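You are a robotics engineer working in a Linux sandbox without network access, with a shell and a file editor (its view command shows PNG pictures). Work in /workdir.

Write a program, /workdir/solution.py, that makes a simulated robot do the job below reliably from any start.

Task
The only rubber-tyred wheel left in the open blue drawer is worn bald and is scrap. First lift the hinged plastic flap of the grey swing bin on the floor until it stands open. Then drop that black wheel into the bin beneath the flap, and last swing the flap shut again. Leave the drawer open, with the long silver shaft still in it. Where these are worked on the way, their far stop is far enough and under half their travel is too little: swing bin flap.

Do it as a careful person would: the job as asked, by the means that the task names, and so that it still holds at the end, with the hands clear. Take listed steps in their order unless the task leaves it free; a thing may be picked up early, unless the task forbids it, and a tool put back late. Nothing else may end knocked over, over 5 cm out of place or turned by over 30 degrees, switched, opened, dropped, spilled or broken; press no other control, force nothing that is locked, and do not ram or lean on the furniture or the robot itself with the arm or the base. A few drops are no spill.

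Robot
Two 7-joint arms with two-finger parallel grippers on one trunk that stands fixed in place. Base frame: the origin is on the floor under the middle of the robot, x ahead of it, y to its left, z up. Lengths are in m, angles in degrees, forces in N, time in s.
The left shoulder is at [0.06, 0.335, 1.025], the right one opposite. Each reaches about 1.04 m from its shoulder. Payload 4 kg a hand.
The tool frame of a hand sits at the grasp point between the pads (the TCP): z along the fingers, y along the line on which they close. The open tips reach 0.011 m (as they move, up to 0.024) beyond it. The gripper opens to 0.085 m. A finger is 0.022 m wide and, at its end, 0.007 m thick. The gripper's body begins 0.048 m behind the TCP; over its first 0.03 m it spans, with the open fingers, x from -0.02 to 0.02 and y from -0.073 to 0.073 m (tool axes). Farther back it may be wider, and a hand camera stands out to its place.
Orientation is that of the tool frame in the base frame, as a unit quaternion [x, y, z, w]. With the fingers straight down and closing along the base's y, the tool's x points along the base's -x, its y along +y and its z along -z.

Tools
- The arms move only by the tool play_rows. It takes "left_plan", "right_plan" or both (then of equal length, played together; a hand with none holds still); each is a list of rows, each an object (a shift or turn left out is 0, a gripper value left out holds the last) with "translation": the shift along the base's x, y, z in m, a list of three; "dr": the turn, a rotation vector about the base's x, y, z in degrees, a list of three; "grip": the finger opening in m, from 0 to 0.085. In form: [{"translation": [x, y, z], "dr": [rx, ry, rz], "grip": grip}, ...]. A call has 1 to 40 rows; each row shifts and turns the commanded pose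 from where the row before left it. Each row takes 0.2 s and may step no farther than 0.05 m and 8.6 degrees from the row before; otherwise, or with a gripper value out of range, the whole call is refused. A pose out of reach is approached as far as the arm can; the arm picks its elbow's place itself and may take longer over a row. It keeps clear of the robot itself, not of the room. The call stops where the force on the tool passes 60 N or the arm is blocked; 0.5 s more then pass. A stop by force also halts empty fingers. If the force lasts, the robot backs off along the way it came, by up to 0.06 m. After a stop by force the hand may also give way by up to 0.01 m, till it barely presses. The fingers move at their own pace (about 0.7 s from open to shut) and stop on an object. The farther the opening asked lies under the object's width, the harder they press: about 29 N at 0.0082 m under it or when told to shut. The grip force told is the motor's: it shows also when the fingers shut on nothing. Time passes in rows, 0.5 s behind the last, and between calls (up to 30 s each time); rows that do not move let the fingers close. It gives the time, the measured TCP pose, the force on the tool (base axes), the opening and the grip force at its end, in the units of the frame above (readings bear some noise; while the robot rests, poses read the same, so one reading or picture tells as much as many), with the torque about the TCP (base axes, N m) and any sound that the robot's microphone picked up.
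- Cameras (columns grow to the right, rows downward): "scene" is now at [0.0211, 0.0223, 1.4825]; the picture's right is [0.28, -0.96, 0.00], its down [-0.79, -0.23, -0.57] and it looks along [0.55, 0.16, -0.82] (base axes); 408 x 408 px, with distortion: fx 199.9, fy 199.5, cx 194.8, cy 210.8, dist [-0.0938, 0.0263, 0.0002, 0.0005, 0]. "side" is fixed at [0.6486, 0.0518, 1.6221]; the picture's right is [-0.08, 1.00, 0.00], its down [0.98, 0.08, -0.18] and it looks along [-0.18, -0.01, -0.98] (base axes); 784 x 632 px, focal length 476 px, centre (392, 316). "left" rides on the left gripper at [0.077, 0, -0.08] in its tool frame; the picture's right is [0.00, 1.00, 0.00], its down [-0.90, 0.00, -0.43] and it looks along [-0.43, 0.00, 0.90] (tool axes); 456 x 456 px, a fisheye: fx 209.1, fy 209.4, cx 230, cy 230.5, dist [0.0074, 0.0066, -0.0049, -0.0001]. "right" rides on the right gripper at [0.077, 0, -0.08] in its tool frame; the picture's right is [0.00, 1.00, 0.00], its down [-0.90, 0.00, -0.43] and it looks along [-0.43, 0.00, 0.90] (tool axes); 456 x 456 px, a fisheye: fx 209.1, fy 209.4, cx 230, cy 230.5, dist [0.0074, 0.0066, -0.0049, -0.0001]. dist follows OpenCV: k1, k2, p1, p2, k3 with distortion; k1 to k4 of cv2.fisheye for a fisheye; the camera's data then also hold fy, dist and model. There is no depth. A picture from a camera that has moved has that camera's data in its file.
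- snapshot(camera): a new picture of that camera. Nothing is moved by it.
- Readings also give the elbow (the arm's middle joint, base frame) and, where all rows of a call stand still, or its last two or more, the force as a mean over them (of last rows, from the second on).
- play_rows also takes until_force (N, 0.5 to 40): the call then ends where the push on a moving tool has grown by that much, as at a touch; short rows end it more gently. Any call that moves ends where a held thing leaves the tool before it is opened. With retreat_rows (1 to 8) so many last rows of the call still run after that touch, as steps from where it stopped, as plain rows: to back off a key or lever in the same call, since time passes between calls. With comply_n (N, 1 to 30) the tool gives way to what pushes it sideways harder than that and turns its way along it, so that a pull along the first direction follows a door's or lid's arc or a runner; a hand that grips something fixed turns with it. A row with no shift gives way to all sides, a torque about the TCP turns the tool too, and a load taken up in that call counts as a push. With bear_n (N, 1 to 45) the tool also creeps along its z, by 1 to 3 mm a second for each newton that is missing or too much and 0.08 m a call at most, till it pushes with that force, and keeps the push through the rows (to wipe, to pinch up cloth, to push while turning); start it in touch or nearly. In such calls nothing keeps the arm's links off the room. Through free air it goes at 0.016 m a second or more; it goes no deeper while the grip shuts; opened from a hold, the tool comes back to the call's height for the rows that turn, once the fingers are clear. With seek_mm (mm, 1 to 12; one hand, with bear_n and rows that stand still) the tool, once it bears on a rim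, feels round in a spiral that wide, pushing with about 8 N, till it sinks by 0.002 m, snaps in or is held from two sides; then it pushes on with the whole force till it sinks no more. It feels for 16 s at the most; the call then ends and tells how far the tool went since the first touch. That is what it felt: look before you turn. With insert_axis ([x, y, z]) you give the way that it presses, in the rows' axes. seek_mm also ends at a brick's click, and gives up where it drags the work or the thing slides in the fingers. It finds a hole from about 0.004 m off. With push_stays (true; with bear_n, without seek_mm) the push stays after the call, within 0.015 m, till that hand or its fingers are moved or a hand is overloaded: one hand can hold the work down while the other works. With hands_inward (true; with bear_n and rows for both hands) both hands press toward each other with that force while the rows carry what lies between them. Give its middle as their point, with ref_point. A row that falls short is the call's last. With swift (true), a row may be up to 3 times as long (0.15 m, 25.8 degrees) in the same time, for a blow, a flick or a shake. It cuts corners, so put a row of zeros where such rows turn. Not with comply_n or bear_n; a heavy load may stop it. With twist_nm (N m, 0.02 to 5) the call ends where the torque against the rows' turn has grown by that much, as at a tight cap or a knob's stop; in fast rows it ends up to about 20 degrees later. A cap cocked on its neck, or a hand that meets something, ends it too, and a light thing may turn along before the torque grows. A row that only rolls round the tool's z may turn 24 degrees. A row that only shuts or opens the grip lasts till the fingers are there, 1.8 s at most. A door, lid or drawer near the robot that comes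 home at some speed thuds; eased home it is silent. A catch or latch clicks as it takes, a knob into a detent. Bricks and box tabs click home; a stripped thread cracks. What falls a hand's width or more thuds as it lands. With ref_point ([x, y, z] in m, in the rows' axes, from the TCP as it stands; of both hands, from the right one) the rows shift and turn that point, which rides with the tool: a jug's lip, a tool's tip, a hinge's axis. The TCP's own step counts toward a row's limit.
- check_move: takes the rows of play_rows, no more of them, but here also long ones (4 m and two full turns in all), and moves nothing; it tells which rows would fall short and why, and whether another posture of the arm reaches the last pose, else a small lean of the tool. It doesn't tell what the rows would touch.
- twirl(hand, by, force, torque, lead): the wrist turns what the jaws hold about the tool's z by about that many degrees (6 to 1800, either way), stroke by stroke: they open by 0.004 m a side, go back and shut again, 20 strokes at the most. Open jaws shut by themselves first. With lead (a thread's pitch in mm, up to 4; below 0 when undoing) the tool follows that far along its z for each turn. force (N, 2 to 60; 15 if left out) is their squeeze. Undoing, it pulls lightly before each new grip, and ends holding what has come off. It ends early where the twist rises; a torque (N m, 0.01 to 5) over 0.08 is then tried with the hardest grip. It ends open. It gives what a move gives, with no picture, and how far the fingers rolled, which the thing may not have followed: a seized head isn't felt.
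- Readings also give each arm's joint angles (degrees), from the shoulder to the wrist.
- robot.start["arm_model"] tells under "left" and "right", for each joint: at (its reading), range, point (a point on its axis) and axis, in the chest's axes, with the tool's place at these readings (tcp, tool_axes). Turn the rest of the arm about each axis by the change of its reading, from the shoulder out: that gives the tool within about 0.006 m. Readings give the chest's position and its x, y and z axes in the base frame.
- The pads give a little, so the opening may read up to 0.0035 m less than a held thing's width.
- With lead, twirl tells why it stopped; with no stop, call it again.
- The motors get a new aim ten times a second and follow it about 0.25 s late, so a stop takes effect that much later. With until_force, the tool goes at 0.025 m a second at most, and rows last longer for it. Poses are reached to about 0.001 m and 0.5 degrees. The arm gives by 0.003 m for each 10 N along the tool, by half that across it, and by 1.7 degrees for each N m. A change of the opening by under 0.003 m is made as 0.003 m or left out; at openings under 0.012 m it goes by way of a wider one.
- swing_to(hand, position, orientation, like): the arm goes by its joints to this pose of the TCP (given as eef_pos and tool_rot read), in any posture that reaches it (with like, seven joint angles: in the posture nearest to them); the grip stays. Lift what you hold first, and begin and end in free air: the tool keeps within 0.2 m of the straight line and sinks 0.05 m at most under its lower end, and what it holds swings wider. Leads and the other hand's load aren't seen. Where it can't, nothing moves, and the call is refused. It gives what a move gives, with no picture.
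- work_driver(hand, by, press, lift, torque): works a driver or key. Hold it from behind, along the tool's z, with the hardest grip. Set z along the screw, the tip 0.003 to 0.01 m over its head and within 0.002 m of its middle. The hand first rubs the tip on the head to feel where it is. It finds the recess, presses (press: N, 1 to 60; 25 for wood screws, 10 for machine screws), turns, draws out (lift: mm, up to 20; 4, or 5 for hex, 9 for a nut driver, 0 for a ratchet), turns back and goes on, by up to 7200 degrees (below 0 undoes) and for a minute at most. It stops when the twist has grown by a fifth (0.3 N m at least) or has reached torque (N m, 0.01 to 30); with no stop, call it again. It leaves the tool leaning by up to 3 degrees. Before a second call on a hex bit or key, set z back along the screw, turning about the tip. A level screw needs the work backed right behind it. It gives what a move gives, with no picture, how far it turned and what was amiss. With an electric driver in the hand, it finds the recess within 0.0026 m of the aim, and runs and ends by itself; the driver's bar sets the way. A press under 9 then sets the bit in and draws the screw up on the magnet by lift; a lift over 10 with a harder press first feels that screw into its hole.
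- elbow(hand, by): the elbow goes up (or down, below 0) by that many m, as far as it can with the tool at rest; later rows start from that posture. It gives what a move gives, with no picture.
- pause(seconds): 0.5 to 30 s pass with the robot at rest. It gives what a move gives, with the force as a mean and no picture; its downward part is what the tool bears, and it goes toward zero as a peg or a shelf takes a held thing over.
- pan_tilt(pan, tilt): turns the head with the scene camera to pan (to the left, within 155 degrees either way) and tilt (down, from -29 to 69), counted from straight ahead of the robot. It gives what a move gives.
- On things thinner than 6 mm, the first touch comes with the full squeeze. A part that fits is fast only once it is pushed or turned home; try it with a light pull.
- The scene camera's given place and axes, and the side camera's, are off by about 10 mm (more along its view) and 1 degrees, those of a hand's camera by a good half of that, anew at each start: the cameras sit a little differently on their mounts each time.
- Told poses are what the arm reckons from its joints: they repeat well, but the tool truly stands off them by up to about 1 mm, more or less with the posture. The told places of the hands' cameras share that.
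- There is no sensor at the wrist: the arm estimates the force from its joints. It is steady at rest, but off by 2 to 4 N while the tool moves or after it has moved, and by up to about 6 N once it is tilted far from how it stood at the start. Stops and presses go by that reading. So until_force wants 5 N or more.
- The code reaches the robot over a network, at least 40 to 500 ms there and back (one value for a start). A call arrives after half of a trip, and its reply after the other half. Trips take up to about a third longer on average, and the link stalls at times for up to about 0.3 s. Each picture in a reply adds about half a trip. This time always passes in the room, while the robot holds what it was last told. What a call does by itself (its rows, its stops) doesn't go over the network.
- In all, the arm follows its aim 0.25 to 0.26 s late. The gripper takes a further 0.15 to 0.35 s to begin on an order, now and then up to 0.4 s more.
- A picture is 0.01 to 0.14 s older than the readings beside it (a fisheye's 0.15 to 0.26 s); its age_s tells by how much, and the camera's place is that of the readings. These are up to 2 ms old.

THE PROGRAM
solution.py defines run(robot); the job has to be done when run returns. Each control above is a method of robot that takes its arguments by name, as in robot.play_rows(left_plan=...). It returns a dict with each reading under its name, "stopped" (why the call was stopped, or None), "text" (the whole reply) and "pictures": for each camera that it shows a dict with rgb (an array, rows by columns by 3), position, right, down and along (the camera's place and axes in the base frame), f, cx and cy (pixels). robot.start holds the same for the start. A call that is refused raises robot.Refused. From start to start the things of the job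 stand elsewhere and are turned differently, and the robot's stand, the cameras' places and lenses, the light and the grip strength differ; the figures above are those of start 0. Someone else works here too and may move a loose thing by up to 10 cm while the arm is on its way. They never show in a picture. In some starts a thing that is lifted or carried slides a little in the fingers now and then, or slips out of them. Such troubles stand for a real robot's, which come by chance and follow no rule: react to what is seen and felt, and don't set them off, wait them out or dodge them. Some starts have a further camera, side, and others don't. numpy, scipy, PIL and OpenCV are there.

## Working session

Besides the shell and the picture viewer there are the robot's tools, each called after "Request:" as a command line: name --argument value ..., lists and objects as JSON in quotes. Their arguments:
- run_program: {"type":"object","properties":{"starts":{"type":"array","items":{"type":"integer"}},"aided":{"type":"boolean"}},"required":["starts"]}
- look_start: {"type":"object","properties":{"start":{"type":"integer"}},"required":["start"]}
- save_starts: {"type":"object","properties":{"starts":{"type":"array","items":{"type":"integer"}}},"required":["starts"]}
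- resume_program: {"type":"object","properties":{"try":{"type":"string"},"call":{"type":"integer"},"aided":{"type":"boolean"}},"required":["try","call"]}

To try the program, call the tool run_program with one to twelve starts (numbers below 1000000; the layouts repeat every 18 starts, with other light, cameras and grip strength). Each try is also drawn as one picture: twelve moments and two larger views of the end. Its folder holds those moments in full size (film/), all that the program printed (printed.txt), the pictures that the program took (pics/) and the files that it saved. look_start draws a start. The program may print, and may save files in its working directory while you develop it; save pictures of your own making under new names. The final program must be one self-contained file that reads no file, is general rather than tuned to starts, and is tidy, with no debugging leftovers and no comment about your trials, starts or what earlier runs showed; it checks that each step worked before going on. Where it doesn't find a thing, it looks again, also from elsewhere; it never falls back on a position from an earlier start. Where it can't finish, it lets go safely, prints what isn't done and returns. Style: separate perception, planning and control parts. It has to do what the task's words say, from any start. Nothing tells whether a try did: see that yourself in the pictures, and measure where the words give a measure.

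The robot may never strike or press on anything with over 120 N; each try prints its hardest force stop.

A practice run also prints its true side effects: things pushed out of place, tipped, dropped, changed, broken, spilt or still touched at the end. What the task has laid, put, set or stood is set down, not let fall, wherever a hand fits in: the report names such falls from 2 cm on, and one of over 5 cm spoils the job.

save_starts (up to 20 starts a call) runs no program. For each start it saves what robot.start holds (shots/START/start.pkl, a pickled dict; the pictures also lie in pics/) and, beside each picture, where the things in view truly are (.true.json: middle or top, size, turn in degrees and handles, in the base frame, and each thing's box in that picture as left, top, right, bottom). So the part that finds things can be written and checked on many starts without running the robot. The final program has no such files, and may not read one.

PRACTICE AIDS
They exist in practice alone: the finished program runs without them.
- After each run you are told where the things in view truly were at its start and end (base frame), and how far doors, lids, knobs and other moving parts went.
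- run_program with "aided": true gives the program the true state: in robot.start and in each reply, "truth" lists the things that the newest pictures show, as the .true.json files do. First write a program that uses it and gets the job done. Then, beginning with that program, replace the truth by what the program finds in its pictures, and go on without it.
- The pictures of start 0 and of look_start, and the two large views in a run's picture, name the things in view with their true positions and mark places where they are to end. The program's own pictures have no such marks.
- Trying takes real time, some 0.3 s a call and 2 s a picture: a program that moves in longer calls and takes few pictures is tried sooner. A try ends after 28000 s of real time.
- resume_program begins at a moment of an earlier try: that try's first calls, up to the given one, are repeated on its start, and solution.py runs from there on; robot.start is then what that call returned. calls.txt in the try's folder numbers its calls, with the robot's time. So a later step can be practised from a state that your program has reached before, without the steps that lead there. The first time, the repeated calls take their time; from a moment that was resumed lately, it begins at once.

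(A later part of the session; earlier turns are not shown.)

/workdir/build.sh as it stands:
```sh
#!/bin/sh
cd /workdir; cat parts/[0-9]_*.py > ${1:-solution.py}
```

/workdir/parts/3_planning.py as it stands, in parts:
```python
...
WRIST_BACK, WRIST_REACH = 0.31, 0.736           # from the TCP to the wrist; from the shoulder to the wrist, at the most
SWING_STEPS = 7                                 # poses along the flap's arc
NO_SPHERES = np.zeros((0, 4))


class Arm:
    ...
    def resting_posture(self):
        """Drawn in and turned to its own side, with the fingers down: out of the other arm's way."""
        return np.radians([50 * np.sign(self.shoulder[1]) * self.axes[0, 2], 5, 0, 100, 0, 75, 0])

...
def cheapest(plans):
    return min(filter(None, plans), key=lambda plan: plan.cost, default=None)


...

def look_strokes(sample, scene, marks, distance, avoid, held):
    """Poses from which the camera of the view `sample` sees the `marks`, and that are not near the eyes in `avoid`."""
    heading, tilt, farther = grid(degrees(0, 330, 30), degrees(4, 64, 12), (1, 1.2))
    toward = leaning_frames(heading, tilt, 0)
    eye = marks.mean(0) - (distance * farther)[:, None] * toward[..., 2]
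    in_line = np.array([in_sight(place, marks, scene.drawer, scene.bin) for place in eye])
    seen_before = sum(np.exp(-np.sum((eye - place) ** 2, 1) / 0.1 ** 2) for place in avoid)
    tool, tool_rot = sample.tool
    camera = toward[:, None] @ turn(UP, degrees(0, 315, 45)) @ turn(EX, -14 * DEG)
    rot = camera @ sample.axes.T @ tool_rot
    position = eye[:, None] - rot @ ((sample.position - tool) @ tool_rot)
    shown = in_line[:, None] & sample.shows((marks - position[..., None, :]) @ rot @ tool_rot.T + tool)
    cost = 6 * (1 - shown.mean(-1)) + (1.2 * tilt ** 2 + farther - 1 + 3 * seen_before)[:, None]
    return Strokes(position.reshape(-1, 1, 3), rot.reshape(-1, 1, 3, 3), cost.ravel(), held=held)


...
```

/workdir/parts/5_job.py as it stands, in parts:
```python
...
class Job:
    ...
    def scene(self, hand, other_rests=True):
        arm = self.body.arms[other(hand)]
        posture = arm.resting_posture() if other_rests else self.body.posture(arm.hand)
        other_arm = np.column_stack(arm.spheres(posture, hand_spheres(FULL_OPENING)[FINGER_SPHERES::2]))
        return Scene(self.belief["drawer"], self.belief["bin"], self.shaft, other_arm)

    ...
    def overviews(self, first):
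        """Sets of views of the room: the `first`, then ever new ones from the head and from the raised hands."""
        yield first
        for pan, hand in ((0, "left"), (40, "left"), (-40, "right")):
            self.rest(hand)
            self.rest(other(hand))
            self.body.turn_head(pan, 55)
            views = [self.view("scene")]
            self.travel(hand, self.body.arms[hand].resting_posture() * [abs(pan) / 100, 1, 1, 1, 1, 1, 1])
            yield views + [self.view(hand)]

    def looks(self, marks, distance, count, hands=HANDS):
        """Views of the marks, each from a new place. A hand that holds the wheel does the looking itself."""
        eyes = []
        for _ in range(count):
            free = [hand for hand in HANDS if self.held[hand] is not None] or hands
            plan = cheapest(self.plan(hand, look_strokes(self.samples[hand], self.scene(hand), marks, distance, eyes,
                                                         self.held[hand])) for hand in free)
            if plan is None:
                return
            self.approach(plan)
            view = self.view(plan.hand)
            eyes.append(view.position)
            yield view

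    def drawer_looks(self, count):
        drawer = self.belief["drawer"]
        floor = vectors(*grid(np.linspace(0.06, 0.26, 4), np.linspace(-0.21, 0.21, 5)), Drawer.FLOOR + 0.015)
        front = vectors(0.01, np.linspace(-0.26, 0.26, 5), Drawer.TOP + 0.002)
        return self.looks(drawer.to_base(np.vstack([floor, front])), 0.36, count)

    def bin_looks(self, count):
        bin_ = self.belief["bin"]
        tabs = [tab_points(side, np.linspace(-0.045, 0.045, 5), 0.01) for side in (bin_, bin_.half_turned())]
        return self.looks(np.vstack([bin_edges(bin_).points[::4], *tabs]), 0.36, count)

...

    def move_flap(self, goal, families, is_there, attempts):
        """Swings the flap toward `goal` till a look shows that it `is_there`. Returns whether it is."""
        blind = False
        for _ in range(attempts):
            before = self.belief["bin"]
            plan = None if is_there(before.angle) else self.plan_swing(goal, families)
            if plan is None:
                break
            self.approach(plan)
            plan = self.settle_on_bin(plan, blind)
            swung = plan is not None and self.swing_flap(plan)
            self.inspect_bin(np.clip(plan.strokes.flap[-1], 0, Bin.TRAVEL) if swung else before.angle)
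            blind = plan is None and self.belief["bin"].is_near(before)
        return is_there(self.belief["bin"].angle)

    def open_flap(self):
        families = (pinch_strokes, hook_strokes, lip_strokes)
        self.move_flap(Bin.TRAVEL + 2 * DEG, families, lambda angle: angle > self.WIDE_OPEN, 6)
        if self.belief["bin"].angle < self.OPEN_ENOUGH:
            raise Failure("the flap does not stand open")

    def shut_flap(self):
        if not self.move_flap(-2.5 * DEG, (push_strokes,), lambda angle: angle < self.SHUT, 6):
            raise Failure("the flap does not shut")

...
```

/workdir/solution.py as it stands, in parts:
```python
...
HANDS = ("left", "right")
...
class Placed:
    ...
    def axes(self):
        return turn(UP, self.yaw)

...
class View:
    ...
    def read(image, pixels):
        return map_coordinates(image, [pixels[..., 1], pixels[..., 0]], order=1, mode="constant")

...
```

```bash
cd /workdir && cat parts/2_perception.py
```

```text
# ======================================================================================================================
# Perception
# ======================================================================================================================

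CELL = 0.005                                    # grid of the views from above
WORKSPACE = ((0.1, 1.15), (-0.95, 0.95))        # x and y range in which things are looked for
NO_OFFSET = np.zeros(6)


class View:
    """One picture with its camera.

    A hand's picture also knows the tool's pose and what the hand hides. Its camera is corrected by `mount`:
    a shift and a small turn in the camera's own axes.
    """

    def __init__(self, name, picture, mount=NO_OFFSET, tool=None, hand=None):
        self.name, self.picture, self.mount, self.tool = name, picture, mount, tool
        self.position = np.array(picture["position"], float)
        self.axes = np.column_stack([picture["right"], picture["down"], picture["along"]])
        self.position, self.axes = self.moved(mount)
        self.focal = np.array([picture["f"], picture.get("fy", picture["f"])])
        self.centre = np.array([picture["cx"], picture["cy"]])
        rgb = cv2.GaussianBlur(picture["rgb"].astype(np.float32), (0, 0), 0.7)
        self.light = np.log(rgb.mean(2) + 8)
        self.warmth = np.log((rgb[..., 0] + 12) / (rgb[..., 2] + 12))
        self.free = np.zeros(self.light.shape, np.float32)
        self.free[3:-3, 3:-3] = 1
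        if picture.get("model") == "fisheye":
            rows, columns = np.indices(self.light.shape)
            self.free[np.hypot(columns - self.centre[0], rows - self.centre[1]) > 0.475 * len(rows)] = 0
        if hand is not None:
            self._hide_spheres(hand[(hand[:, 2] > -0.09) & (hand[:, 0] < 0.03)])

    def _hide_spheres(self, spheres):
        centres = placed_spheres(*self.tool, spheres)
        for pixel, radius in zip(self.project(centres), self.scale(centres) * (spheres[:, 3] + 0.004)):
            cv2.circle(self.free, (int(pixel[0]), int(pixel[1])), int(1.1 * radius), 0, -1)

    def without(self, thing):
        """The same view with the part of the picture left out that a thing covers."""
        view = copy(self)
        view.free = self.free.copy()
        if thing:
            pixels = np.clip(self.project(thing.outline()), -999, 999).astype(np.int32)
            cv2.fillConvexPoly(view.free, cv2.convexHull(pixels), 0)
        return view

    def moved(self, offset):
        return self.position + self.axes @ offset[:3], self.axes @ Rotation.from_rotvec(offset[3:]).as_matrix()

    def project(self, points, offset=NO_OFFSET):
        position, axes = self.moved(offset)
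        own = (points - position) @ axes
        flat, depth = own[..., :2], own[..., 2:]
        model, k = self.picture.get("model"), self.picture.get("dist")
        if model == "fisheye":
            radius = np.maximum(np.linalg.norm(flat, axis=-1, keepdims=True), 1e-9)
            angle = np.minimum(np.arctan2(radius, depth), 1.5)
            flat = flat / radius * angle * np.polyval([k[3], k[2], k[1], k[0], 1], angle ** 2)
        else:
            flat = flat / np.maximum(depth, 1e-3)
            if model == "radial":
                square = np.minimum(np.sum(flat ** 2, -1, keepdims=True), 4)
                flat = flat * np.polyval([k[4], k[1], k[0], 1], square)
        return self.centre + self.focal * flat

    def scale(self, points):
        """Pixels to the metre at the points."""
        return self.focal[0] / np.linalg.norm(points - self.position, axis=-1)

    @staticmethod
    def read(image, pixels):
        return map_coordinates(image, [pixels[..., 1], pixels[..., 0]], order=1, mode="constant")

    def shows(self, points):
        return self.read(self.free, self.project(points)) > 0.99

    def lay_out(self, points):
        """Light, warmth and validity at a grid of points."""
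        pixels = self.project(points).astype(np.float32)
        light, warmth, free = (cv2.remap(image, pixels[..., 0], pixels[..., 1], cv2.INTER_LINEAR)
                               for image in (self.light, self.warmth, self.free))
        return light, warmth, free > 0.99

    def colour_cast(self):
        """The warmth of the greyish parts of the picture."""
        warmth = self.warmth[self.free > 0]
        return np.median(warmth[abs(warmth - np.percentile(warmth, 35)) < 0.15])


@dataclass
class Edges:
    """Points on a thing's edges with the edges' directions.

    `darker` points to an edge's dark side, or is zero where that varies. Where `tinted`, it means the bluer side.
    """
    points: np.ndarray
    along: np.ndarray
    darker: np.ndarray
    tinted: np.ndarray

    @classmethod
    def of(cls, curves, tinted=False):
        """From (points, darker) pairs, one for each curve."""
        points = np.vstack([curve for curve, _ in curves])
        along = np.vstack([unit(np.gradient(curve, axis=0)) for curve, _ in curves])
        darker = np.vstack([np.zeros_like(curve) + darker for curve, darker in curves])
        return cls(points, along, darker, np.full(len(points), tinted))

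    def placed(self, position, rot):
        return Edges(self.points @ rot.T + position, self.along @ rot.T, self.darker @ rot.T, self.tinted)

    def __getitem__(self, chosen):
        return Edges(*(part[chosen] for part in vars(self).values()))

    def __add__(self, other):
        return Edges(*(np.concatenate(pair) for pair in zip(vars(self).values(), vars(other).values())))


def finger_edges():
    """The edges of the open pads' metal backs and rubber faces as the hand's camera sees them, in the tool frame."""
    tip, gap, near = tip_reach(FULL_OPENING), FULL_OPENING / 2, PAD_HALF_WIDTH
    share, across = np.linspace(0.12, 0.88, 8), np.linspace(0.0029, 0.0051, 3)
    along, curves = tip - 0.003 - 0.0345 * share, []
    for side in (-1, 1):
        curves += [(vectors(near, side * (gap + 0.0012), along), -side * EY),
                   (vectors(near, side * (gap + PAD_THICKNESS), along), 0),
                   (vectors(near, side * (gap + across), tip - 0.003), 0),
                   (vectors(near, side * (gap + across), tip - 0.0375), -UP),
                   (vectors(0.0005 - near, side * gap, along), EX),
                   (vectors(near * (1 - 2 * share), side * gap, tip - 0.0004), -UP)]
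    return Edges.of(curves)


def bin_edges(bin_, _eye=None):
    """The edges of the hood, the flap and the tab, which are the same from any side."""
    across, along = np.linspace(-0.101, 0.101, 19), np.linspace(-0.11, 0.11, 13)
    hood, flap, has_seam = [], [], bin_.angle < 3 * DEG
    for side in (-1, 1):
        hood += [(vectors(side * Bin.ARCH_IN, across, Bin.arch_profile(across)[0]), -side * EX),
                 (vectors(side * Bin.ARCH_OUT, across[3:-3], Bin.arch_profile(across[3:-3])[0]), 0),
                 (vectors(along, side * Bin.RIM_OUT, Bin.RIM_HEIGHT), 0)]
        flap += [(vectors(side * Bin.FLAP_END, across, Bin.flap_profile(across)[0]), side * EX * has_seam),
                 (vectors(along, side * Bin.FLAP_EDGE, Bin.flap_profile(Bin.FLAP_EDGE)[0]), 0),
                 (Bin.TAB.at(side * Bin.TAB.half_length, np.linspace(0.006, 0.015, 4)), 0)]
    swung = Edges.of(flap).placed(-Bin.HINGE, np.eye(3)).placed(Bin.HINGE, turn(EX, -bin_.angle))
    return (Edges.of(hood) + swung).placed([bin_.x, bin_.y, 0], bin_.axes)


def drawer_edges(drawer, _eye=None):
    """The upper edges of the drawer's front and sides, and the edges of the bench top above it."""
    across, inward = np.linspace(-0.23, 0.23, 21), np.linspace(0.04, 0.25, 15)
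    paint = [(vectors(Drawer.FRONT_THICKNESS, across, Drawer.TOP), -EX)]
    curves = [(vectors(0, across, Drawer.TOP), 0),
              (vectors(drawer.pulled_out, across[::2], Drawer.BENCH_TOP), -EX),
              (vectors(drawer.pulled_out, across[::2], Drawer.BENCH_UNDERSIDE), 0)]
    for side in (-1, 1):
        paint += [(vectors(np.linspace(0.004, 0.014, 3), side * Drawer.FRONT_HALF, Drawer.TOP), -side * EY)]
        curves += [(vectors(inward, side * Drawer.INNER_HALF, Drawer.SIDE_TOP), -side * EY),
                   (vectors(inward, side * Drawer.OUTER_HALF, Drawer.SIDE_TOP), side * EY)]
    return (Edges.of(paint, tinted=True) + Edges.of(curves)).placed([drawer.x, drawer.y, 0], drawer.axes)


def wheel_edges(wheel, eye):
    """The tyre's outline, where the lines of sight graze its shoulders; blur makes it look a little smaller."""
    around = degrees(0, 354, 6)
    outward = vectors(np.cos(around), np.sin(around), 0)
    sight = wheel.centre + Wheel.RADIUS * outward - eye
    normal = unit(outward * -sight[:, 2:] + np.sum(outward * sight, 1, keepdims=True) * UP)
    ring = ((Wheel.RADIUS - Wheel.SHOULDER) * outward
            + np.sign(normal[:, 2:]) * (Wheel.WIDTH / 2 - Wheel.SHOULDER) * UP)
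    points = wheel.centre + ring + (Wheel.SHOULDER - 0.004 * np.linalg.norm(wheel.centre - eye)) * normal
    return Edges(points, np.cross(UP, outward), -outward, np.zeros(len(around), bool))


def edge_normals(view, edges, offset=NO_OFFSET):
    """Pixels of the edge points, the edges' normals there, and on which side of them it is darker (1, -1 or 0)."""
    pixels = view.project(edges.points, offset)
    normal = unit(view.project(edges.points + 0.001 * edges.along, offset) - pixels)[:, ::-1] * [-1, 1]
    darker = np.sum((view.project(edges.points + 0.001 * edges.darker, offset) - pixels) * normal, 1)
    return pixels, normal, np.sign(darker) * (abs(darker) > 0.05)


def match_edges(view, edges, reach, offset):
    """The nearest clear edge within `reach` pixels of each model point: pixels, normals, and whether there is one."""
    pixels, normal, dark_side = edge_normals(view, edges, offset)
    shifts = np.arange(-reach - 0.5, reach + 0.51, 0.25)
    band = (pixels[:, None, None] + shifts[:, None, None] * normal[:, None, None]
            + np.arange(-2, 3)[:, None] * (normal[:, ::-1] * [1, -1])[:, None, None])
    light, warmth = (view.read(image, band).mean(2) for image in (view.light, view.warmth))
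    light, warmth, shifts = light[:, 4:] - light[:, :-4], warmth[:, 4:] - warmth[:, :-4], shifts[2:-2]
    signed = -dark_side[:, None] * np.where(edges.tinted[:, None], warmth, light)
    contrast = np.where(dark_side[:, None], signed, np.hypot(light, warmth))
    peak = (contrast >= np.roll(contrast, 1, 1)) & (contrast > np.roll(contrast, -1, 1)) & (contrast > 0.02)
    peak[:, [0, -1]] = False
    merit = peak * np.sqrt(abs(contrast)) * np.exp(-(shifts / reach) ** 2)
    return pixels + shifts[merit.argmax(1), None] * normal, normal, peak.any(1)


@dataclass(frozen=True)
class Belief:
    """One joint estimate of the bin, the drawer, the wheel, and how the hands' cameras really sit on their mounts.

    A picture refines it by drawing the projected edges of a model onto the edges that the picture shows.
    Of the edge points that the last picture should have shown (`seen`), it did show `met`.
    """
    mean: np.ndarray
    covariance: np.ndarray
    known: frozenset = frozenset()
    seen: int = 0
    met: int = 0

    SLOTS = {"bin": np.r_[0:4], "drawer": np.r_[4:8], "wheel": np.r_[8:10], "left": np.r_[10:16], "right": np.r_[16:22]}
    MODELS = {"bin": (Bin, bin_edges), "drawer": (Drawer, drawer_edges), "wheel": (Wheel, wheel_edges)}
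    MOUNT_SPREAD = np.array([0.004, 0.004, 0.007] + [0.55 * DEG] * 3)
    PICTURE_SPREAD = np.array([0.0006] * 3 + [0.15 * DEG] * 3)
    MODEL_ERROR = 0.0009

    @classmethod
    def blank(cls):
        return cls(np.zeros(22), np.diag(np.r_[np.ones(10), cls.MOUNT_SPREAD, cls.MOUNT_SPREAD] ** 2))

    def __getitem__(self, name):
        return self.MODELS[name][0](*self.mean[self.SLOTS[name]]) if name in self.known else None

    @property
    def agreement(self):
        return self.met / max(self.seen, 25)

    def mount(self, hand):
        return self.mean[self.SLOTS[hand]]

    def assuming(self, name, values, spread):
        """The same belief with one part of it started afresh."""
        slot, mean, covariance = self.SLOTS[name], self.mean.copy(), self.covariance.copy()
        mean[slot] = values
        covariance[slot] = covariance[:, slot] = 0
        covariance[slot, slot] = np.square(spread)
        return Belief(mean, covariance, self.known | {name})

    def calibrated(self, view):
        """With the camera's mount found from the open fingers in its picture."""
        edges = finger_edges().placed(*view.tool)
        shifts = np.column_stack(grid(*[np.arange(-0.015, 0.0151, 0.001)] * 2, np.arange(-0.026, 0.0261, 0.002)))
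        _, normal, dark_side = edge_normals(view, edges)
        pixels = view.project(edges.points - (shifts @ view.axes.T)[:, None])
        step = view.read(view.light, pixels - 1.5 * normal) - view.read(view.light, pixels + 1.5 * normal)
        contrast = np.where(dark_side, dark_side * step, abs(step))
        shift = shifts[np.argmax(np.sum(contrast / (abs(contrast) + 0.15), 1))]
        guess = self.assuming(view.name, view.mount + np.r_[shift, 0, 0, 0], self.MOUNT_SPREAD)
        return guess._fitted(view, [], lambda _: edges, lambda _: np.ones(len(edges.points), bool), 3)

    def refined(self, name, view, guess, spread, reach):
        """With a thing fitted to a hand's picture, from a guess that is at most `reach` pixels off."""
        kind, edges_of = self.MODELS[name]

        def edges_at(values):
            return edges_of(kind(*values), view.position)

        def seen_at(values):
            points = edges_at(values).points
            others = [] if name == "drawer" else [self["drawer"]]
            return view.shows(points) & in_sight(view.position, points, kind(*values), *others)

        return self.assuming(name, astuple(guess), spread)._fitted(view, self.SLOTS[name], edges_at, seen_at, reach)

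    def _fitted(self, view, slot, edges_at, seen_at, reach):
        """Iterated Kalman update with robust weights; six more unknowns take up this one picture's own error."""
        size, mount = len(self.mean), self.SLOTS[view.name]
        start = np.r_[self.mean, NO_OFFSET]
        prior = block_diag(np.linalg.inv(self.covariance), np.diag(self.PICTURE_SPREAD ** -2.0))
        state = start.copy()
        for done, radius in enumerate(np.geomspace(reach, 2, 9)):
            values, offset = state[slot], state[mount] - view.mount + state[size:]
            if done % 4 == 0:
                seen = seen_at(values)
            if seen.sum() < 12:
                return self
            edges = edges_at(values)[seen]
            found, normal, matched = match_edges(view, edges, radius, offset)
            tolerance = np.hypot(0.8, self.MODEL_ERROR * view.scale(edges.points))

            def misfit(points, camera_offset):
                return np.sum((view.project(points, camera_offset) - found) * normal, 1)

            error, slopes = misfit(edges.points, offset), np.zeros((seen.sum(), len(state)))
            for column, step in zip(slot, 1e-6 * np.eye(len(slot))):
                slopes[:, column] = (misfit(edges_at(values + step).points[seen], offset) - error) / 1e-6
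            for column, step in zip(mount, 1e-6 * np.eye(6)):
                slopes[:, column] = (misfit(edges.points, offset + step) - error) / 1e-6
            slopes[:, size:] = slopes[:, mount]
            change = np.zeros(len(state))
            for _ in range(4):
                weight = 0.7 * matched / (tolerance ** 2 + ((error + slopes @ change) / (0.3 * radius)) ** 2)
                information = prior + slopes.T @ (weight[:, None] * slopes)
                change = -np.linalg.solve(information, slopes.T @ (weight * error) + prior @ (state - start))
            state = state + change
        met = np.sum(matched & (abs(error + slopes @ change) < tolerance))
        return Belief(state[:size], np.linalg.inv(information)[:size, :size], self.known, seen.sum(), met)


def best_fit(beliefs, needed):
    """The fit that the picture bears out best, or None if it bears out none."""
    good = [belief for belief in beliefs if belief.agreement >= needed]
    return max(good, key=lambda belief: belief.met - 0.6 * belief.seen, default=None)


def floor_grid(area, cell=CELL):
    (x0, x1), (y0, y1) = area
    return np.meshgrid(np.arange(x0, x1, cell), np.arange(y0, y1, cell), indexing="ij")


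def best_places(scores, xs, ys, yaws, count, apart):
    """The highest peaks of a (yaw, x, y) score array that lie apart, as (x, y, yaw, score)."""
    flat, places = scores.max(0), []
    for _ in range(count):
        i, j = np.unravel_index(flat.argmax(), flat.shape)
        places.append((xs[i, j], ys[i, j], yaws[scores[:, i, j].argmax()], flat[i, j]))
        flat = np.where(np.hypot(xs - xs[i, j], ys - ys[i, j]) < apart, -np.inf, flat)
    return places


def search_drawer(views):
    """Rough places of the front that sticks out: a line of a drawer's width with blue before and wood behind it."""
    xs, ys = floor_grid(WORKSPACE)
    border = np.zeros(xs.shape, np.float32)
    for view in views:
        _, warmth, free = view.lay_out(vectors(xs, ys, Drawer.TOP))
        warmth = warmth - view.colour_cast()
        blue, wood = (free * np.clip((sign * warmth - 0.08) / 0.12, 0, 1) for sign in (-1, 1))
        border = np.maximum(border, np.minimum(np.roll(blue, 3, 0), np.roll(wood, -3, 0)))
    yaws, around, scores = degrees(-36, 36, 2), vectors(*floor_grid([(-0.35, 0.3501)] * 2), 0), []
    for yaw in yaws:
        own = around @ turn(UP, yaw)
        line = np.exp(-((own[..., 0] - Drawer.FRONT_THICKNESS) / 0.008) ** 2)
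        within, beside = line * (abs(own[..., 1]) < Drawer.OUTER_HALF), line * (abs(own[..., 1]) < 0.34)
        scores.append(cv2.filter2D(border, -1, (2 * within - beside) / within.sum(), borderType=cv2.BORDER_CONSTANT))
    places = sorted(best_places(np.array(scores), xs, ys, yaws, 8, 0.2), key=lambda place: 1.5 * place[0] - place[3])
    return [Drawer(x, y, yaw) for x, y, yaw, score in places if score > 0.45]


def search_bin(views, before=None):
    """Rough places of the bin, best first: where a grey patch has edges that run like those of its hood and flap.

    It is looked for all over the workspace with its flap shut, or else around where and as it was `before`.
    """
    area, yaws, angle, apart = WORKSPACE, degrees(0, 176, 4), 0.0, 0.15
    if before:
        area = [(middle - 0.16, middle + 0.16) for middle in (before.x, before.y)]
        yaws, angle, apart = before.yaw + degrees(-60, 60, 4), before.angle, 0.02
    margin = round(0.2 / CELL)
    xs, ys = floor_grid([(low - 0.2, high + 0.2) for low, high in area])
    shape = Bin(0, 0, 0, angle)
    edges = bin_edges(shape)
    edges = edges[in_sight(3 * UP, edges.points, shape) & (abs(edges.along[:, 2]) < 0.75)]
    levels, level_of = np.unique(np.round(edges.points[:, 2] / 0.015), return_inverse=True)
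    runs, coloured = np.zeros((len(levels),) + xs.shape, np.complex64), np.zeros(xs.shape, np.float32)
    for view in views:
        for run_at_level, level in zip(runs, levels):
            light, warmth, free = view.lay_out(vectors(xs, ys, 0.015 * level))
            slope = (cv2.Sobel(light, -1, 0, 1) + 1j * cv2.Sobel(light, -1, 1, 0)) / 8
            doubled = binary_erosion(free) * slope ** 2 / (abs(slope) ** 2 + 0.025 ** 2)
            run_at_level += gaussian_filter(doubled, 1) / len(views)
        coloured += free * np.clip(abs(warmth - view.colour_cast()) / 0.2 - 1, 0, 1) / len(views)
    inner = (slice(margin, -margin),) * 2
    scores = np.zeros((len(yaws),) + xs[inner].shape, np.float32)
    for score, yaw in zip(scores, yaws):
        turned = edges.placed(0, turn(UP, yaw))
        expected = np.conj(-(turned.along[:, 0] + 1j * turned.along[:, 1]) ** 2).astype(np.complex64)
        for (i, j), level, direction in zip(np.round(turned.points[:, :2] / CELL).astype(int), level_of, expected):
            score += (runs[level, margin + i:i - margin, margin + j:j - margin] * direction).real
    scores = scores / len(edges.points) - 0.3 * cv2.blur(coloured, (36, 36))[inner]
    places = best_places(scores, xs[inner], ys[inner], yaws, 3, apart)
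    return [Bin(x, y, yaw, angle) for x, y, yaw, score in places if score > 0.12]


def locate_drawer(belief, view):
    """The belief with the drawer fitted to a hand's view from above it, or None.

    Its edges run close beside one another, so the fit is begun from several guesses: first in depth, then sideways.
    """
    spread = [0.02, 0.02, 3 * DEG, 0.01]
    guesses = [replace(place, x=place.x + shift) for place in [belief["drawer"]] + search_drawer([view])[:1]
               for shift in np.linspace(-0.03, 0.03, 5)]
    rough = best_fit([belief.refined("drawer", view, guess, spread, 8) for guess in guesses], 0)["drawer"]
    guesses = [replace(rough, y=rough.y + shift) for shift in np.linspace(-0.04, 0.04, 9)]
    return best_fit([belief.refined("drawer", view, guess, spread, 4) for guess in guesses], 0.84)


def follow_bin(belief, view):
    """The belief with the bin fitted to a hand's view, if it is still about where it was; else None."""
    return best_fit([belief.refined("bin", view, belief["bin"], [0.003, 0.003, 1.5 * DEG, 2 * DEG], 6)], 0.62)


def locate_bin(belief, view, other_angles=()):
    """The belief with the bin fitted to a hand's view of all of it, or None. The flap may be at `other_angles`."""
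    before = belief["bin"]
    guesses = [before] + search_bin([view.without(belief["drawer"])], before)
    guesses += [replace(guess, angle=angle) for guess, angle in product(guesses[:2], other_angles)]
    spread = [0.008, 0.008, 3 * DEG, 4 * DEG]
    return best_fit([belief.refined("bin", view, guess, spread, 6) for guess in guesses], 0.72)


def tab_points(bin_, along, out):
    return bin_.to_base(Bin.swung(Bin.TAB.at(along, out), bin_.angle))


def tab_evidence(view, bin_, drawer):
    """Above 0 where the picture shows the sharp ends of a tab on the bin's -y side, below 0 where it shows none."""
    along = np.arange(-0.09, 0.0901, 0.001)
    strip = tab_points(bin_, along[:, None], np.arange(0.002, 0.0181, 0.001))
    shown = view.shows(strip[:, 8]) & in_sight(view.position, strip[:, 8], bin_, drawer)
    ends = [abs(along - side * Bin.TAB.half_length) < 0.006 for side in (-1, 1)]
    rest = shown & (abs(abs(along) - Bin.TAB.half_length) > 0.012)
    if not shown[ends[0] | ends[1]].all() or rest.sum() < 60:
        return 0.0
    light = view.read(view.light, view.project(strip))
    steps = gaussian_filter(light, (1, 2.5), (1, 0)) - gaussian_filter(light, (5, 2.5), (1, 0))
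    power = np.mean(steps ** 2, 1)
    return np.log(np.sqrt(power[ends[0]].max() * power[ends[1]].max()) / (8 * power[rest].mean()))


def drawer_floor(view, drawer, height):
    """A fine grid over the inside of the drawer: points, light, warmth, and whether the picture shows them."""
    inside = ((Drawer.INNER_FRONT, drawer.pulled_out + 0.08), (-Drawer.INNER_HALF, Drawer.INNER_HALF))
    points = drawer.to_base(vectors(*floor_grid(inside, CELL / 2), Drawer.FLOOR + height))
    light, warmth, free = view.lay_out(points)
    coarse = in_sight(view.position, points[::4, ::4], drawer).astype(np.uint8)
    free &= cv2.resize(coarse, free.shape[::-1], interpolation=cv2.INTER_NEAREST) > 0
    return points, light, warmth, free


def locate_wheel(belief, view):
    """The belief with the wheel fitted to a hand's view into the drawer, or None: it is the dark disc on the wood."""
    points, light, warmth, free = drawer_floor(view, belief["drawer"], Wheel.WIDTH / 2)
    if not free.any():
        return None
    dark = (np.clip((np.percentile(light[free], 70) - light - 0.4) / 0.5, 0, 1)
            * np.clip((np.median(warmth[free]) - warmth + 0.1) / 0.15, 0, 1))
    radius = np.hypot(*floor_grid([(-0.055, 0.0551)] * 2, CELL / 2))
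    tyre, around = (radius > 0.012) & (radius < Wheel.RADIUS), (radius > 0.043) & (radius < 0.055)
    score = cv2.filter2D((dark * free).astype(np.float32), -1, tyre / tyre.sum() - around / around.sum(),
                         borderType=cv2.BORDER_CONSTANT)
    places = best_places(score[None], points[..., 0], points[..., 1], [0], 2, 0.05)
    return best_fit([belief.refined("wheel", view, Wheel(x, y), [0.01, 0.01], 8)
                     for x, y, _, score in places if score > 0.25], 0.7)


def find_shaft(view, drawer, wheel):
    """Spheres over the shaft: of the narrow things in the drawer, the one that is palest against the wood."""
    points, _, warmth, free = drawer_floor(view, drawer, 0.0065)
    warmth = gaussian_filter(np.where(free, warmth, np.median(warmth[free])), 0.8)
    pallor = cv2.morphologyEx(warmth, cv2.MORPH_BLACKHAT, np.ones((11, 11), np.uint8))
    pallor *= binary_erosion(free, iterations=3) & (np.linalg.norm(points - wheel.centre, axis=-1) > 0.045)
    patches, _ = label(pallor > max(0.07, 0.5 * pallor.max()))
    palest = (patches > 0) & (patches == np.bincount(patches.ravel(), (pallor * (patches > 0)).ravel()).argmax())
    centres = points[::2, ::2][palest[::2, ::2]]
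    return np.column_stack([centres, np.full(len(centres), 0.0055)])
```

```bash
cd /workdir && cat parts/4_control.py
```

```text
# ======================================================================================================================
# Control
# ======================================================================================================================

class Body:
    """The robot's arms, hands and cameras, with the newest readings. Moves return whether they ran to their end."""
    ROWS_PER_CALL, ROW_TURN, HOP = 40, 5 * DEG, 50 * DEG

    def __init__(self, robot):
        self.robot, self.readings = robot, dict(robot.start)
        self.arms = {hand: Arm(hand, robot.start) for hand in HANDS}
        self.thuds = 0                              # how many the microphone has picked up so far

    def _call(self, tool, **arguments):
        reply = getattr(self.robot, tool)(**arguments)
        self.readings.update(reply)
        self.thuds += "thud" in reply["text"]
        return not reply.get("stopped")

    def pose(self, hand):
        return (np.array(self.readings[f"{hand}_eef_pos"]),
                Rotation.from_quat(self.readings[f"{hand}_tool_rot"]).as_matrix())

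    def posture(self, hand):
        return np.radians(self.readings[f"{hand}_joint angles"])

    def opening(self, hand):
        return float(np.clip(self.readings[f"{hand}_opening"], 0, FULL_OPENING))

    def wait(self, seconds):
        self._call("pause", seconds=seconds)

    def picture(self, camera):
        """A picture that is sure to be from after the last move."""
        self.wait(0.5)
        return self.robot.snapshot(camera=camera)["pictures"][camera]

    def turn_head(self, pan_degrees, tilt_degrees):
        self._call("pan_tilt", pan=pan_degrees, tilt=tilt_degrees)

    def grip(self, hand, opening):
        if abs(self.opening(hand) - opening) > 0.002:
            self._call("play_rows", **{f"{hand}_plan": [{"grip": opening}]})

    def follow(self, hand, positions, rots, step=0.015, touch=None):
        """Takes the tool through the poses in straight lines, by rows of `step` (one value, or one for each pose).

        With `touch`, it stops at a push of so many newtons.
        """
        (position, rot), rows = self.pose(hand), []
        for next_position, next_rot, length in zip(positions, rots, np.broadcast_to(step, len(positions))):
            shift, turning = next_position - position, rotation_between(rot, next_rot)
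            count = int(np.ceil(max(np.linalg.norm(shift) / length, np.linalg.norm(turning) / self.ROW_TURN, 0.1)))
            rows += [{"translation": (shift / count).tolist(), "dr": np.degrees(turning / count).tolist()}] * count
            position, rot = next_position, next_rot
        guard = {} if touch is None else {"until_force": touch}
        return all(self._call("play_rows", **{f"{hand}_plan": rows[first:first + self.ROWS_PER_CALL]}, **guard)
                   for first in range(0, len(rows), self.ROWS_PER_CALL))

    def back_off(self, hand, distance=0.05):
        """Draws the hand straight back along its fingers."""
        position, rot = self.pose(hand)
        self.follow(hand, [position - distance * rot[:, 2]], [rot], 0.01, touch=20)

    def swing(self, hand, path):
        """Takes the arm along a path of postures, in hops that are short enough to keep to it."""
        for first, last in zip(path, path[1:]):
            hops = int(np.ceil(abs(last - first).max() / self.HOP))
            for start, end in pairwise(np.linspace(first, last, hops + 1)):
                if not self._hop(hand, start, end):
                    return False
        return True

    def _hop(self, hand, start, end):
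        position, rot = self.arms[hand].forward(end)[:2]
        try:
            return self._call("swing_to", hand=hand, position=position.tolist(), like=np.degrees(end).tolist(),
                              orientation=Rotation.from_matrix(rot).as_quat().tolist())
        except self.robot.Refused:
            middle = (start + end) / 2
            return (abs(end - start).max() > self.HOP / 4
                    and self._hop(hand, start, middle) and self._hop(hand, middle, end))
```

```bash
cd /workdir && sed -n 25,145p parts/3_planning.py
```

```text
        """TCP, tool axes, and each joint's point and axis."""
        rot, shift, points, axes = np.eye(3), np.zeros(q.shape[:-1] + (3,)), [], []
        for i in range(7):
            points.append(shift + rot @ self.points[i])
            rot = rot @ turn(self.axes[i], q[..., i] - self.zero[i])
            axes.append(rot @ self.axes[i])
            shift = points[-1] - rot @ self.points[i]
        return shift + rot @ self.tcp, rot @ self.tool, np.stack(points, -2), np.stack(axes, -2)

    def solve(self, position, rot, q, rounds):
        """The postures near `q` that reach the poses, and by how much they miss them."""
        q = q.copy()
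        for done in range(rounds + 1):
            tcp, tool, points, axes = self.forward(q)
            error = np.concatenate([position - tcp, 0.3 * rotation_between(tool, rot)], -1)
            if done == rounds:
                return q, np.linalg.norm(error, axis=-1)
            columns = np.concatenate([np.cross(axes, tcp[..., None, :] - points), 0.3 * axes], -1)
            normal = np.swapaxes(columns, -1, -2) @ columns + 2e-4 * np.eye(6)
            step = (columns @ np.linalg.solve(normal, error[..., None]))[..., 0]
            q += step / np.maximum(abs(step).max(-1, keepdims=True) / 0.5, 1)
            q[..., 3] = np.maximum(q[..., 3], 5 * DEG)

    def postures(self, position, rot):
        """For each pose, six postures with the elbow up: three places of the elbow, and the wrist bent either way."""
        toward = position - WRIST_BACK * rot[..., 2] - self.shoulder
        swivel = np.radians([-30, 0, 30])
        seeds = np.tile(np.radians([0, 60, 0, 70, 0, 30, 0]), (len(position), 3, 1))
        seeds[..., 0] = np.arctan2(toward[:, 1], toward[:, 0])[:, None] * self.axes[0, 2] + 0.8 * swivel
        seeds[..., 2] = swivel
        roll = np.swapaxes(self.forward(seeds)[1], -1, -2) @ rot[:, None]
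        seeds[..., 6] = np.arctan2(roll[..., 1, 0], roll[..., 0, 0]) * np.sign(self.axes[6] @ self.tool[:, 2])
        q, _ = self.solve(position[:, None], rot[:, None], seeds, 14)
        q = np.concatenate([q, q * [1, 1, 1, 1, 1, -1, 1] + [0, 0, 0, 0, np.pi, 0, np.pi]], 1)
        return (q + np.pi) % (2 * np.pi) - np.pi

    def resting_posture(self):
        """Drawn in and turned to its own side, with the fingers down: out of the other arm's way."""
        return np.radians([50 * np.sign(self.shoulder[1]) * self.axes[0, 2], 5, 0, 100, 0, 75, 0])

    def link_spheres(self, q):
        """Centres and radii of spheres along the upper arm and the forearm."""
        points = self.forward(q)[2]
        shoulder, elbow, wrist = (points[..., i, None, :] for i in (1, 3, 5))
        steps = np.linspace(0, 1, 6)[1:, None]
        centres = np.concatenate([shoulder + steps * (elbow - shoulder), elbow + steps * (wrist - elbow)], -2)
        return centres[..., 1:, :], np.array([0.055, 0.055, 0.06, 0.07, 0.055, 0.05, 0.05, 0.052, 0.06])

    def spheres(self, q, hand):
        """Centres and radii of spheres over the whole arm with its hand."""
        centres, radii = self.link_spheres(q)
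        return np.concatenate([centres, placed_spheres(*self.forward(q)[:2], hand)], -2), np.r_[radii, hand[:, 3]]


def body_distance(points):
    """Distance from the robot's crossbar, column, head and shoulders, and from the floor."""
    folded = vectors(points[..., 0], abs(points[..., 1]), points[..., 2])
    boxes = [([-0.1, 0, 0.66], [0.155, 0.48, 0.745]), ([-0.12, 0, 0], [0.09, 0.09, 0.7]),
             ([-0.16, 0, 0.7], [0.06, 0.09, 1.58]), ([0.01, 0.28, 0.7], [0.11, 0.38, 0.96])]
    return np.minimum.reduce([box_distance(folded, low, high) for low, high in boxes] + [points[..., 2]])


def sphere_distance(points, spheres):
    return (np.linalg.norm(points[..., None, :] - spheres[:, :3], axis=-1) - spheres[:, 3]).min(-1, initial=9)


@dataclass
class Scene:
    """What an arm has to keep clear of. `shaft` and `other_arm` are spheres (x, y, z, radius)."""
    drawer: Drawer
    bin: Bin
    shaft: np.ndarray
    other_arm: np.ndarray

    def distance(self, points, flap_angle=None, without=None):
        """Distances from small things that the hand works close to, and from everything else."""
        close, other = np.full((2,) + points.shape[:-1], 9.0)
        low = points[..., 2] < Drawer.TOP
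        close[low] = sphere_distance(points[low], self.shaft)
        if self.bin:
            close = np.minimum(close, self.bin.distance(points, flap_angle, without))
        if self.drawer:
            other = self.drawer.distance(points, without)
        return close, np.minimum.reduce([other, body_distance(points), sphere_distance(points, self.other_arm) - 0.02])


@dataclass
class Strokes:
    """Candidate tool paths of equal length: positions (n, k, 3), axes (n, k, 3, 3) and a cost of their own (n).

    The fingers are not checked against the part that they are meant to touch. Where the stroke moves the flap,
    `flap` is its angle at each of the k poses.
    """
    position: np.ndarray
    rot: np.ndarray
    cost: np.ndarray
    opening: float = FULL_OPENING
    touches: str = None
    flap: np.ndarray = None
    held: np.ndarray = None


@dataclass
class Plan:
    """One tool path that a hand can follow, with the posture that it begins in and the family that it came from."""
    hand: str
    position: np.ndarray
    rot: np.ndarray
    posture: np.ndarray
    cost: float
    strokes: Strokes

    def in_tool(self, point):
        """A point in the frame of the tool, when that is at the middle of the path."""
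        middle = len(self.position) // 2
        return (point - self.position[middle]) @ self.rot[middle]

    def carried(self, before, after):
        """The same path on a thing that has moved a little."""
        return replace(self, position=after.to_base(before.to_own(self.position)),
                       rot=after.axes @ before.axes.T @ self.rot)
```

```bash
cd /workdir && cat ebuild.sh dbuild.sh; ls; ls tries 2>/dev/null | tail -5
```

```text
#!/bin/sh
cd /workdir; ./build.sh lib.py; cat lib.py debug_tail.py emu_tail.py > solution.py; python -c "import solution"
rm -rf emuq; mkdir emuq; i=10; for e in "$@"; do touch "emuq/${i}_$e"; i=$((i+1)); done
#!/bin/sh
cd /workdir; ./build.sh lib.py; cat lib.py debug_tail.py > solution.py; python -c "import solution"
build.sh
clut.py
dbg.py
dbg16.py
dbuild.sh
debug_tail.py
dev.py
dist.py
drw.py
drw2.py
drw3.py
drw4.py
drwfit.py
ebuild.sh
emu_tail.py
emuq
feas.py
feas2.py
fing0.py
fing1.py
fol.py
fol2.py
good_v1.py
good_v2.py
inb.py
lib.py
logs.py
m0.txt
m9.txt
mov.py
my
parts
percep1.py
percep2.py
pics
pmap.py
relay.py
runs
shapefit.py
shots
solution.py
start0
t1001.py
t36.py
t41.py
tabdata.pkl
tabs.py
tabs2.py
tabs3.py
util.txt
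whl.py
whl2.py
```

```bash
cd /workdir && python - <<'EOF'
import re
p='parts/3_planning.py'; s=open(p).read()
old='''    def resting_posture(self):
        """Drawn in and turned to its own side, with the fingers down: out of the other arm's way."""
        return np.radians([50 * np.sign(self.shoulder[1]) * self.axes[0, 2], 5, 0, 100, 0, 75, 0])
'''
new='''    def resting_posture(self, outward_degrees=50):
        """Drawn in and turned to its own side, with the fingers down: out of the other arm's way."""
        return np.radians([outward_degrees * np.sign(self.shoulder[1]) * self.axes[0, 2], 5, 0, 100, 0, 75, 0])
'''
assert old in s; open(p,'w').write(s.replace(old,new))

p='parts/5_job.py'; s=open(p).read()
def rep(old,new):
    global s
    assert s.count(old)==1,(old,s.count(old)); s=s.replace(old,new)
rep('''        for pan, hand in ((0, "left"), (40, "left"), (-40, "right")):''','''        for pan, hand, outward in ((0, "left", 0), (40, "left", 20), (-40, "right", 20)):''')
rep('''resting_posture() * [abs(pan) / 100, 1, 1, 1, 1, 1, 1])''','''resting_posture(outward))''')
rep('''    def looks(self, marks, distance, count, hands=HANDS):''','''    def looks(self, marks, count):''')
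rep('''is not None] or hands
            plan = cheapest(self.plan(hand, look_strokes(self.samples[hand], self.scene(hand), marks, distance, eyes,
                                                         self.held[hand])) for hand in free)''','''is not None] or HANDS
            plan = cheapest(self.plan(hand, look_strokes(self.samples[hand], self.scene(hand), marks, eyes,
                                                         self.held[hand])) for hand in lookers)''')
rep('''            free = [hand for hand in HANDS if self.held''','''            lookers = [hand for hand in HANDS if self.held''')
rep('''np.vstack([floor, front])), 0.36, count)''','''np.vstack([floor, front])), count)''')
rep('''*tabs]), 0.36, count)''','''*tabs]), count)''')
rep('''def move_flap(self, goal, families, is_there, attempts):''','''def move_flap(self, goal, families, is_there):''')
rep('''        for _ in range(attempts):''','''        for _ in range(6):''')
rep('''lambda angle: angle > self.WIDE_OPEN, 6)''','''lambda angle: angle > self.WIDE_OPEN)''')
rep('''lambda angle: angle < self.SHUT, 6):''','''lambda angle: angle < self.SHUT):''')
open(p,'w').write(s)

p='parts/3_planning.py'; s=open(p).read()
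rep('''def look_strokes(sample, scene, marks, distance, avoid, held):''','''def look_strokes(sample, scene, marks, avoid, held):''')
rep('''(distance * farther)[:, None]''','''(LOOK_DISTANCE * farther)[:, None]''')
rep('''SWING_STEPS = 7                                 # poses along the flap's arc
''','''SWING_STEPS = 7                                 # poses along the flap's arc
LOOK_DISTANCE = 0.36                            # from a hand's camera to what it looks at
''')
open(p,'w').write(s)
EOF
awk 'length>120 {print FILENAME": "FNR}' parts/*.py; ./build.sh; python -c "import solution"; python -m pyflakes solution.py 2>&1 | head; grep -n "open(\|pickle\|debug\|verbose" solution.py | head; wc -l solution.py
```

```text
python3.13: No module named pyflakes
1633 solution.py
```

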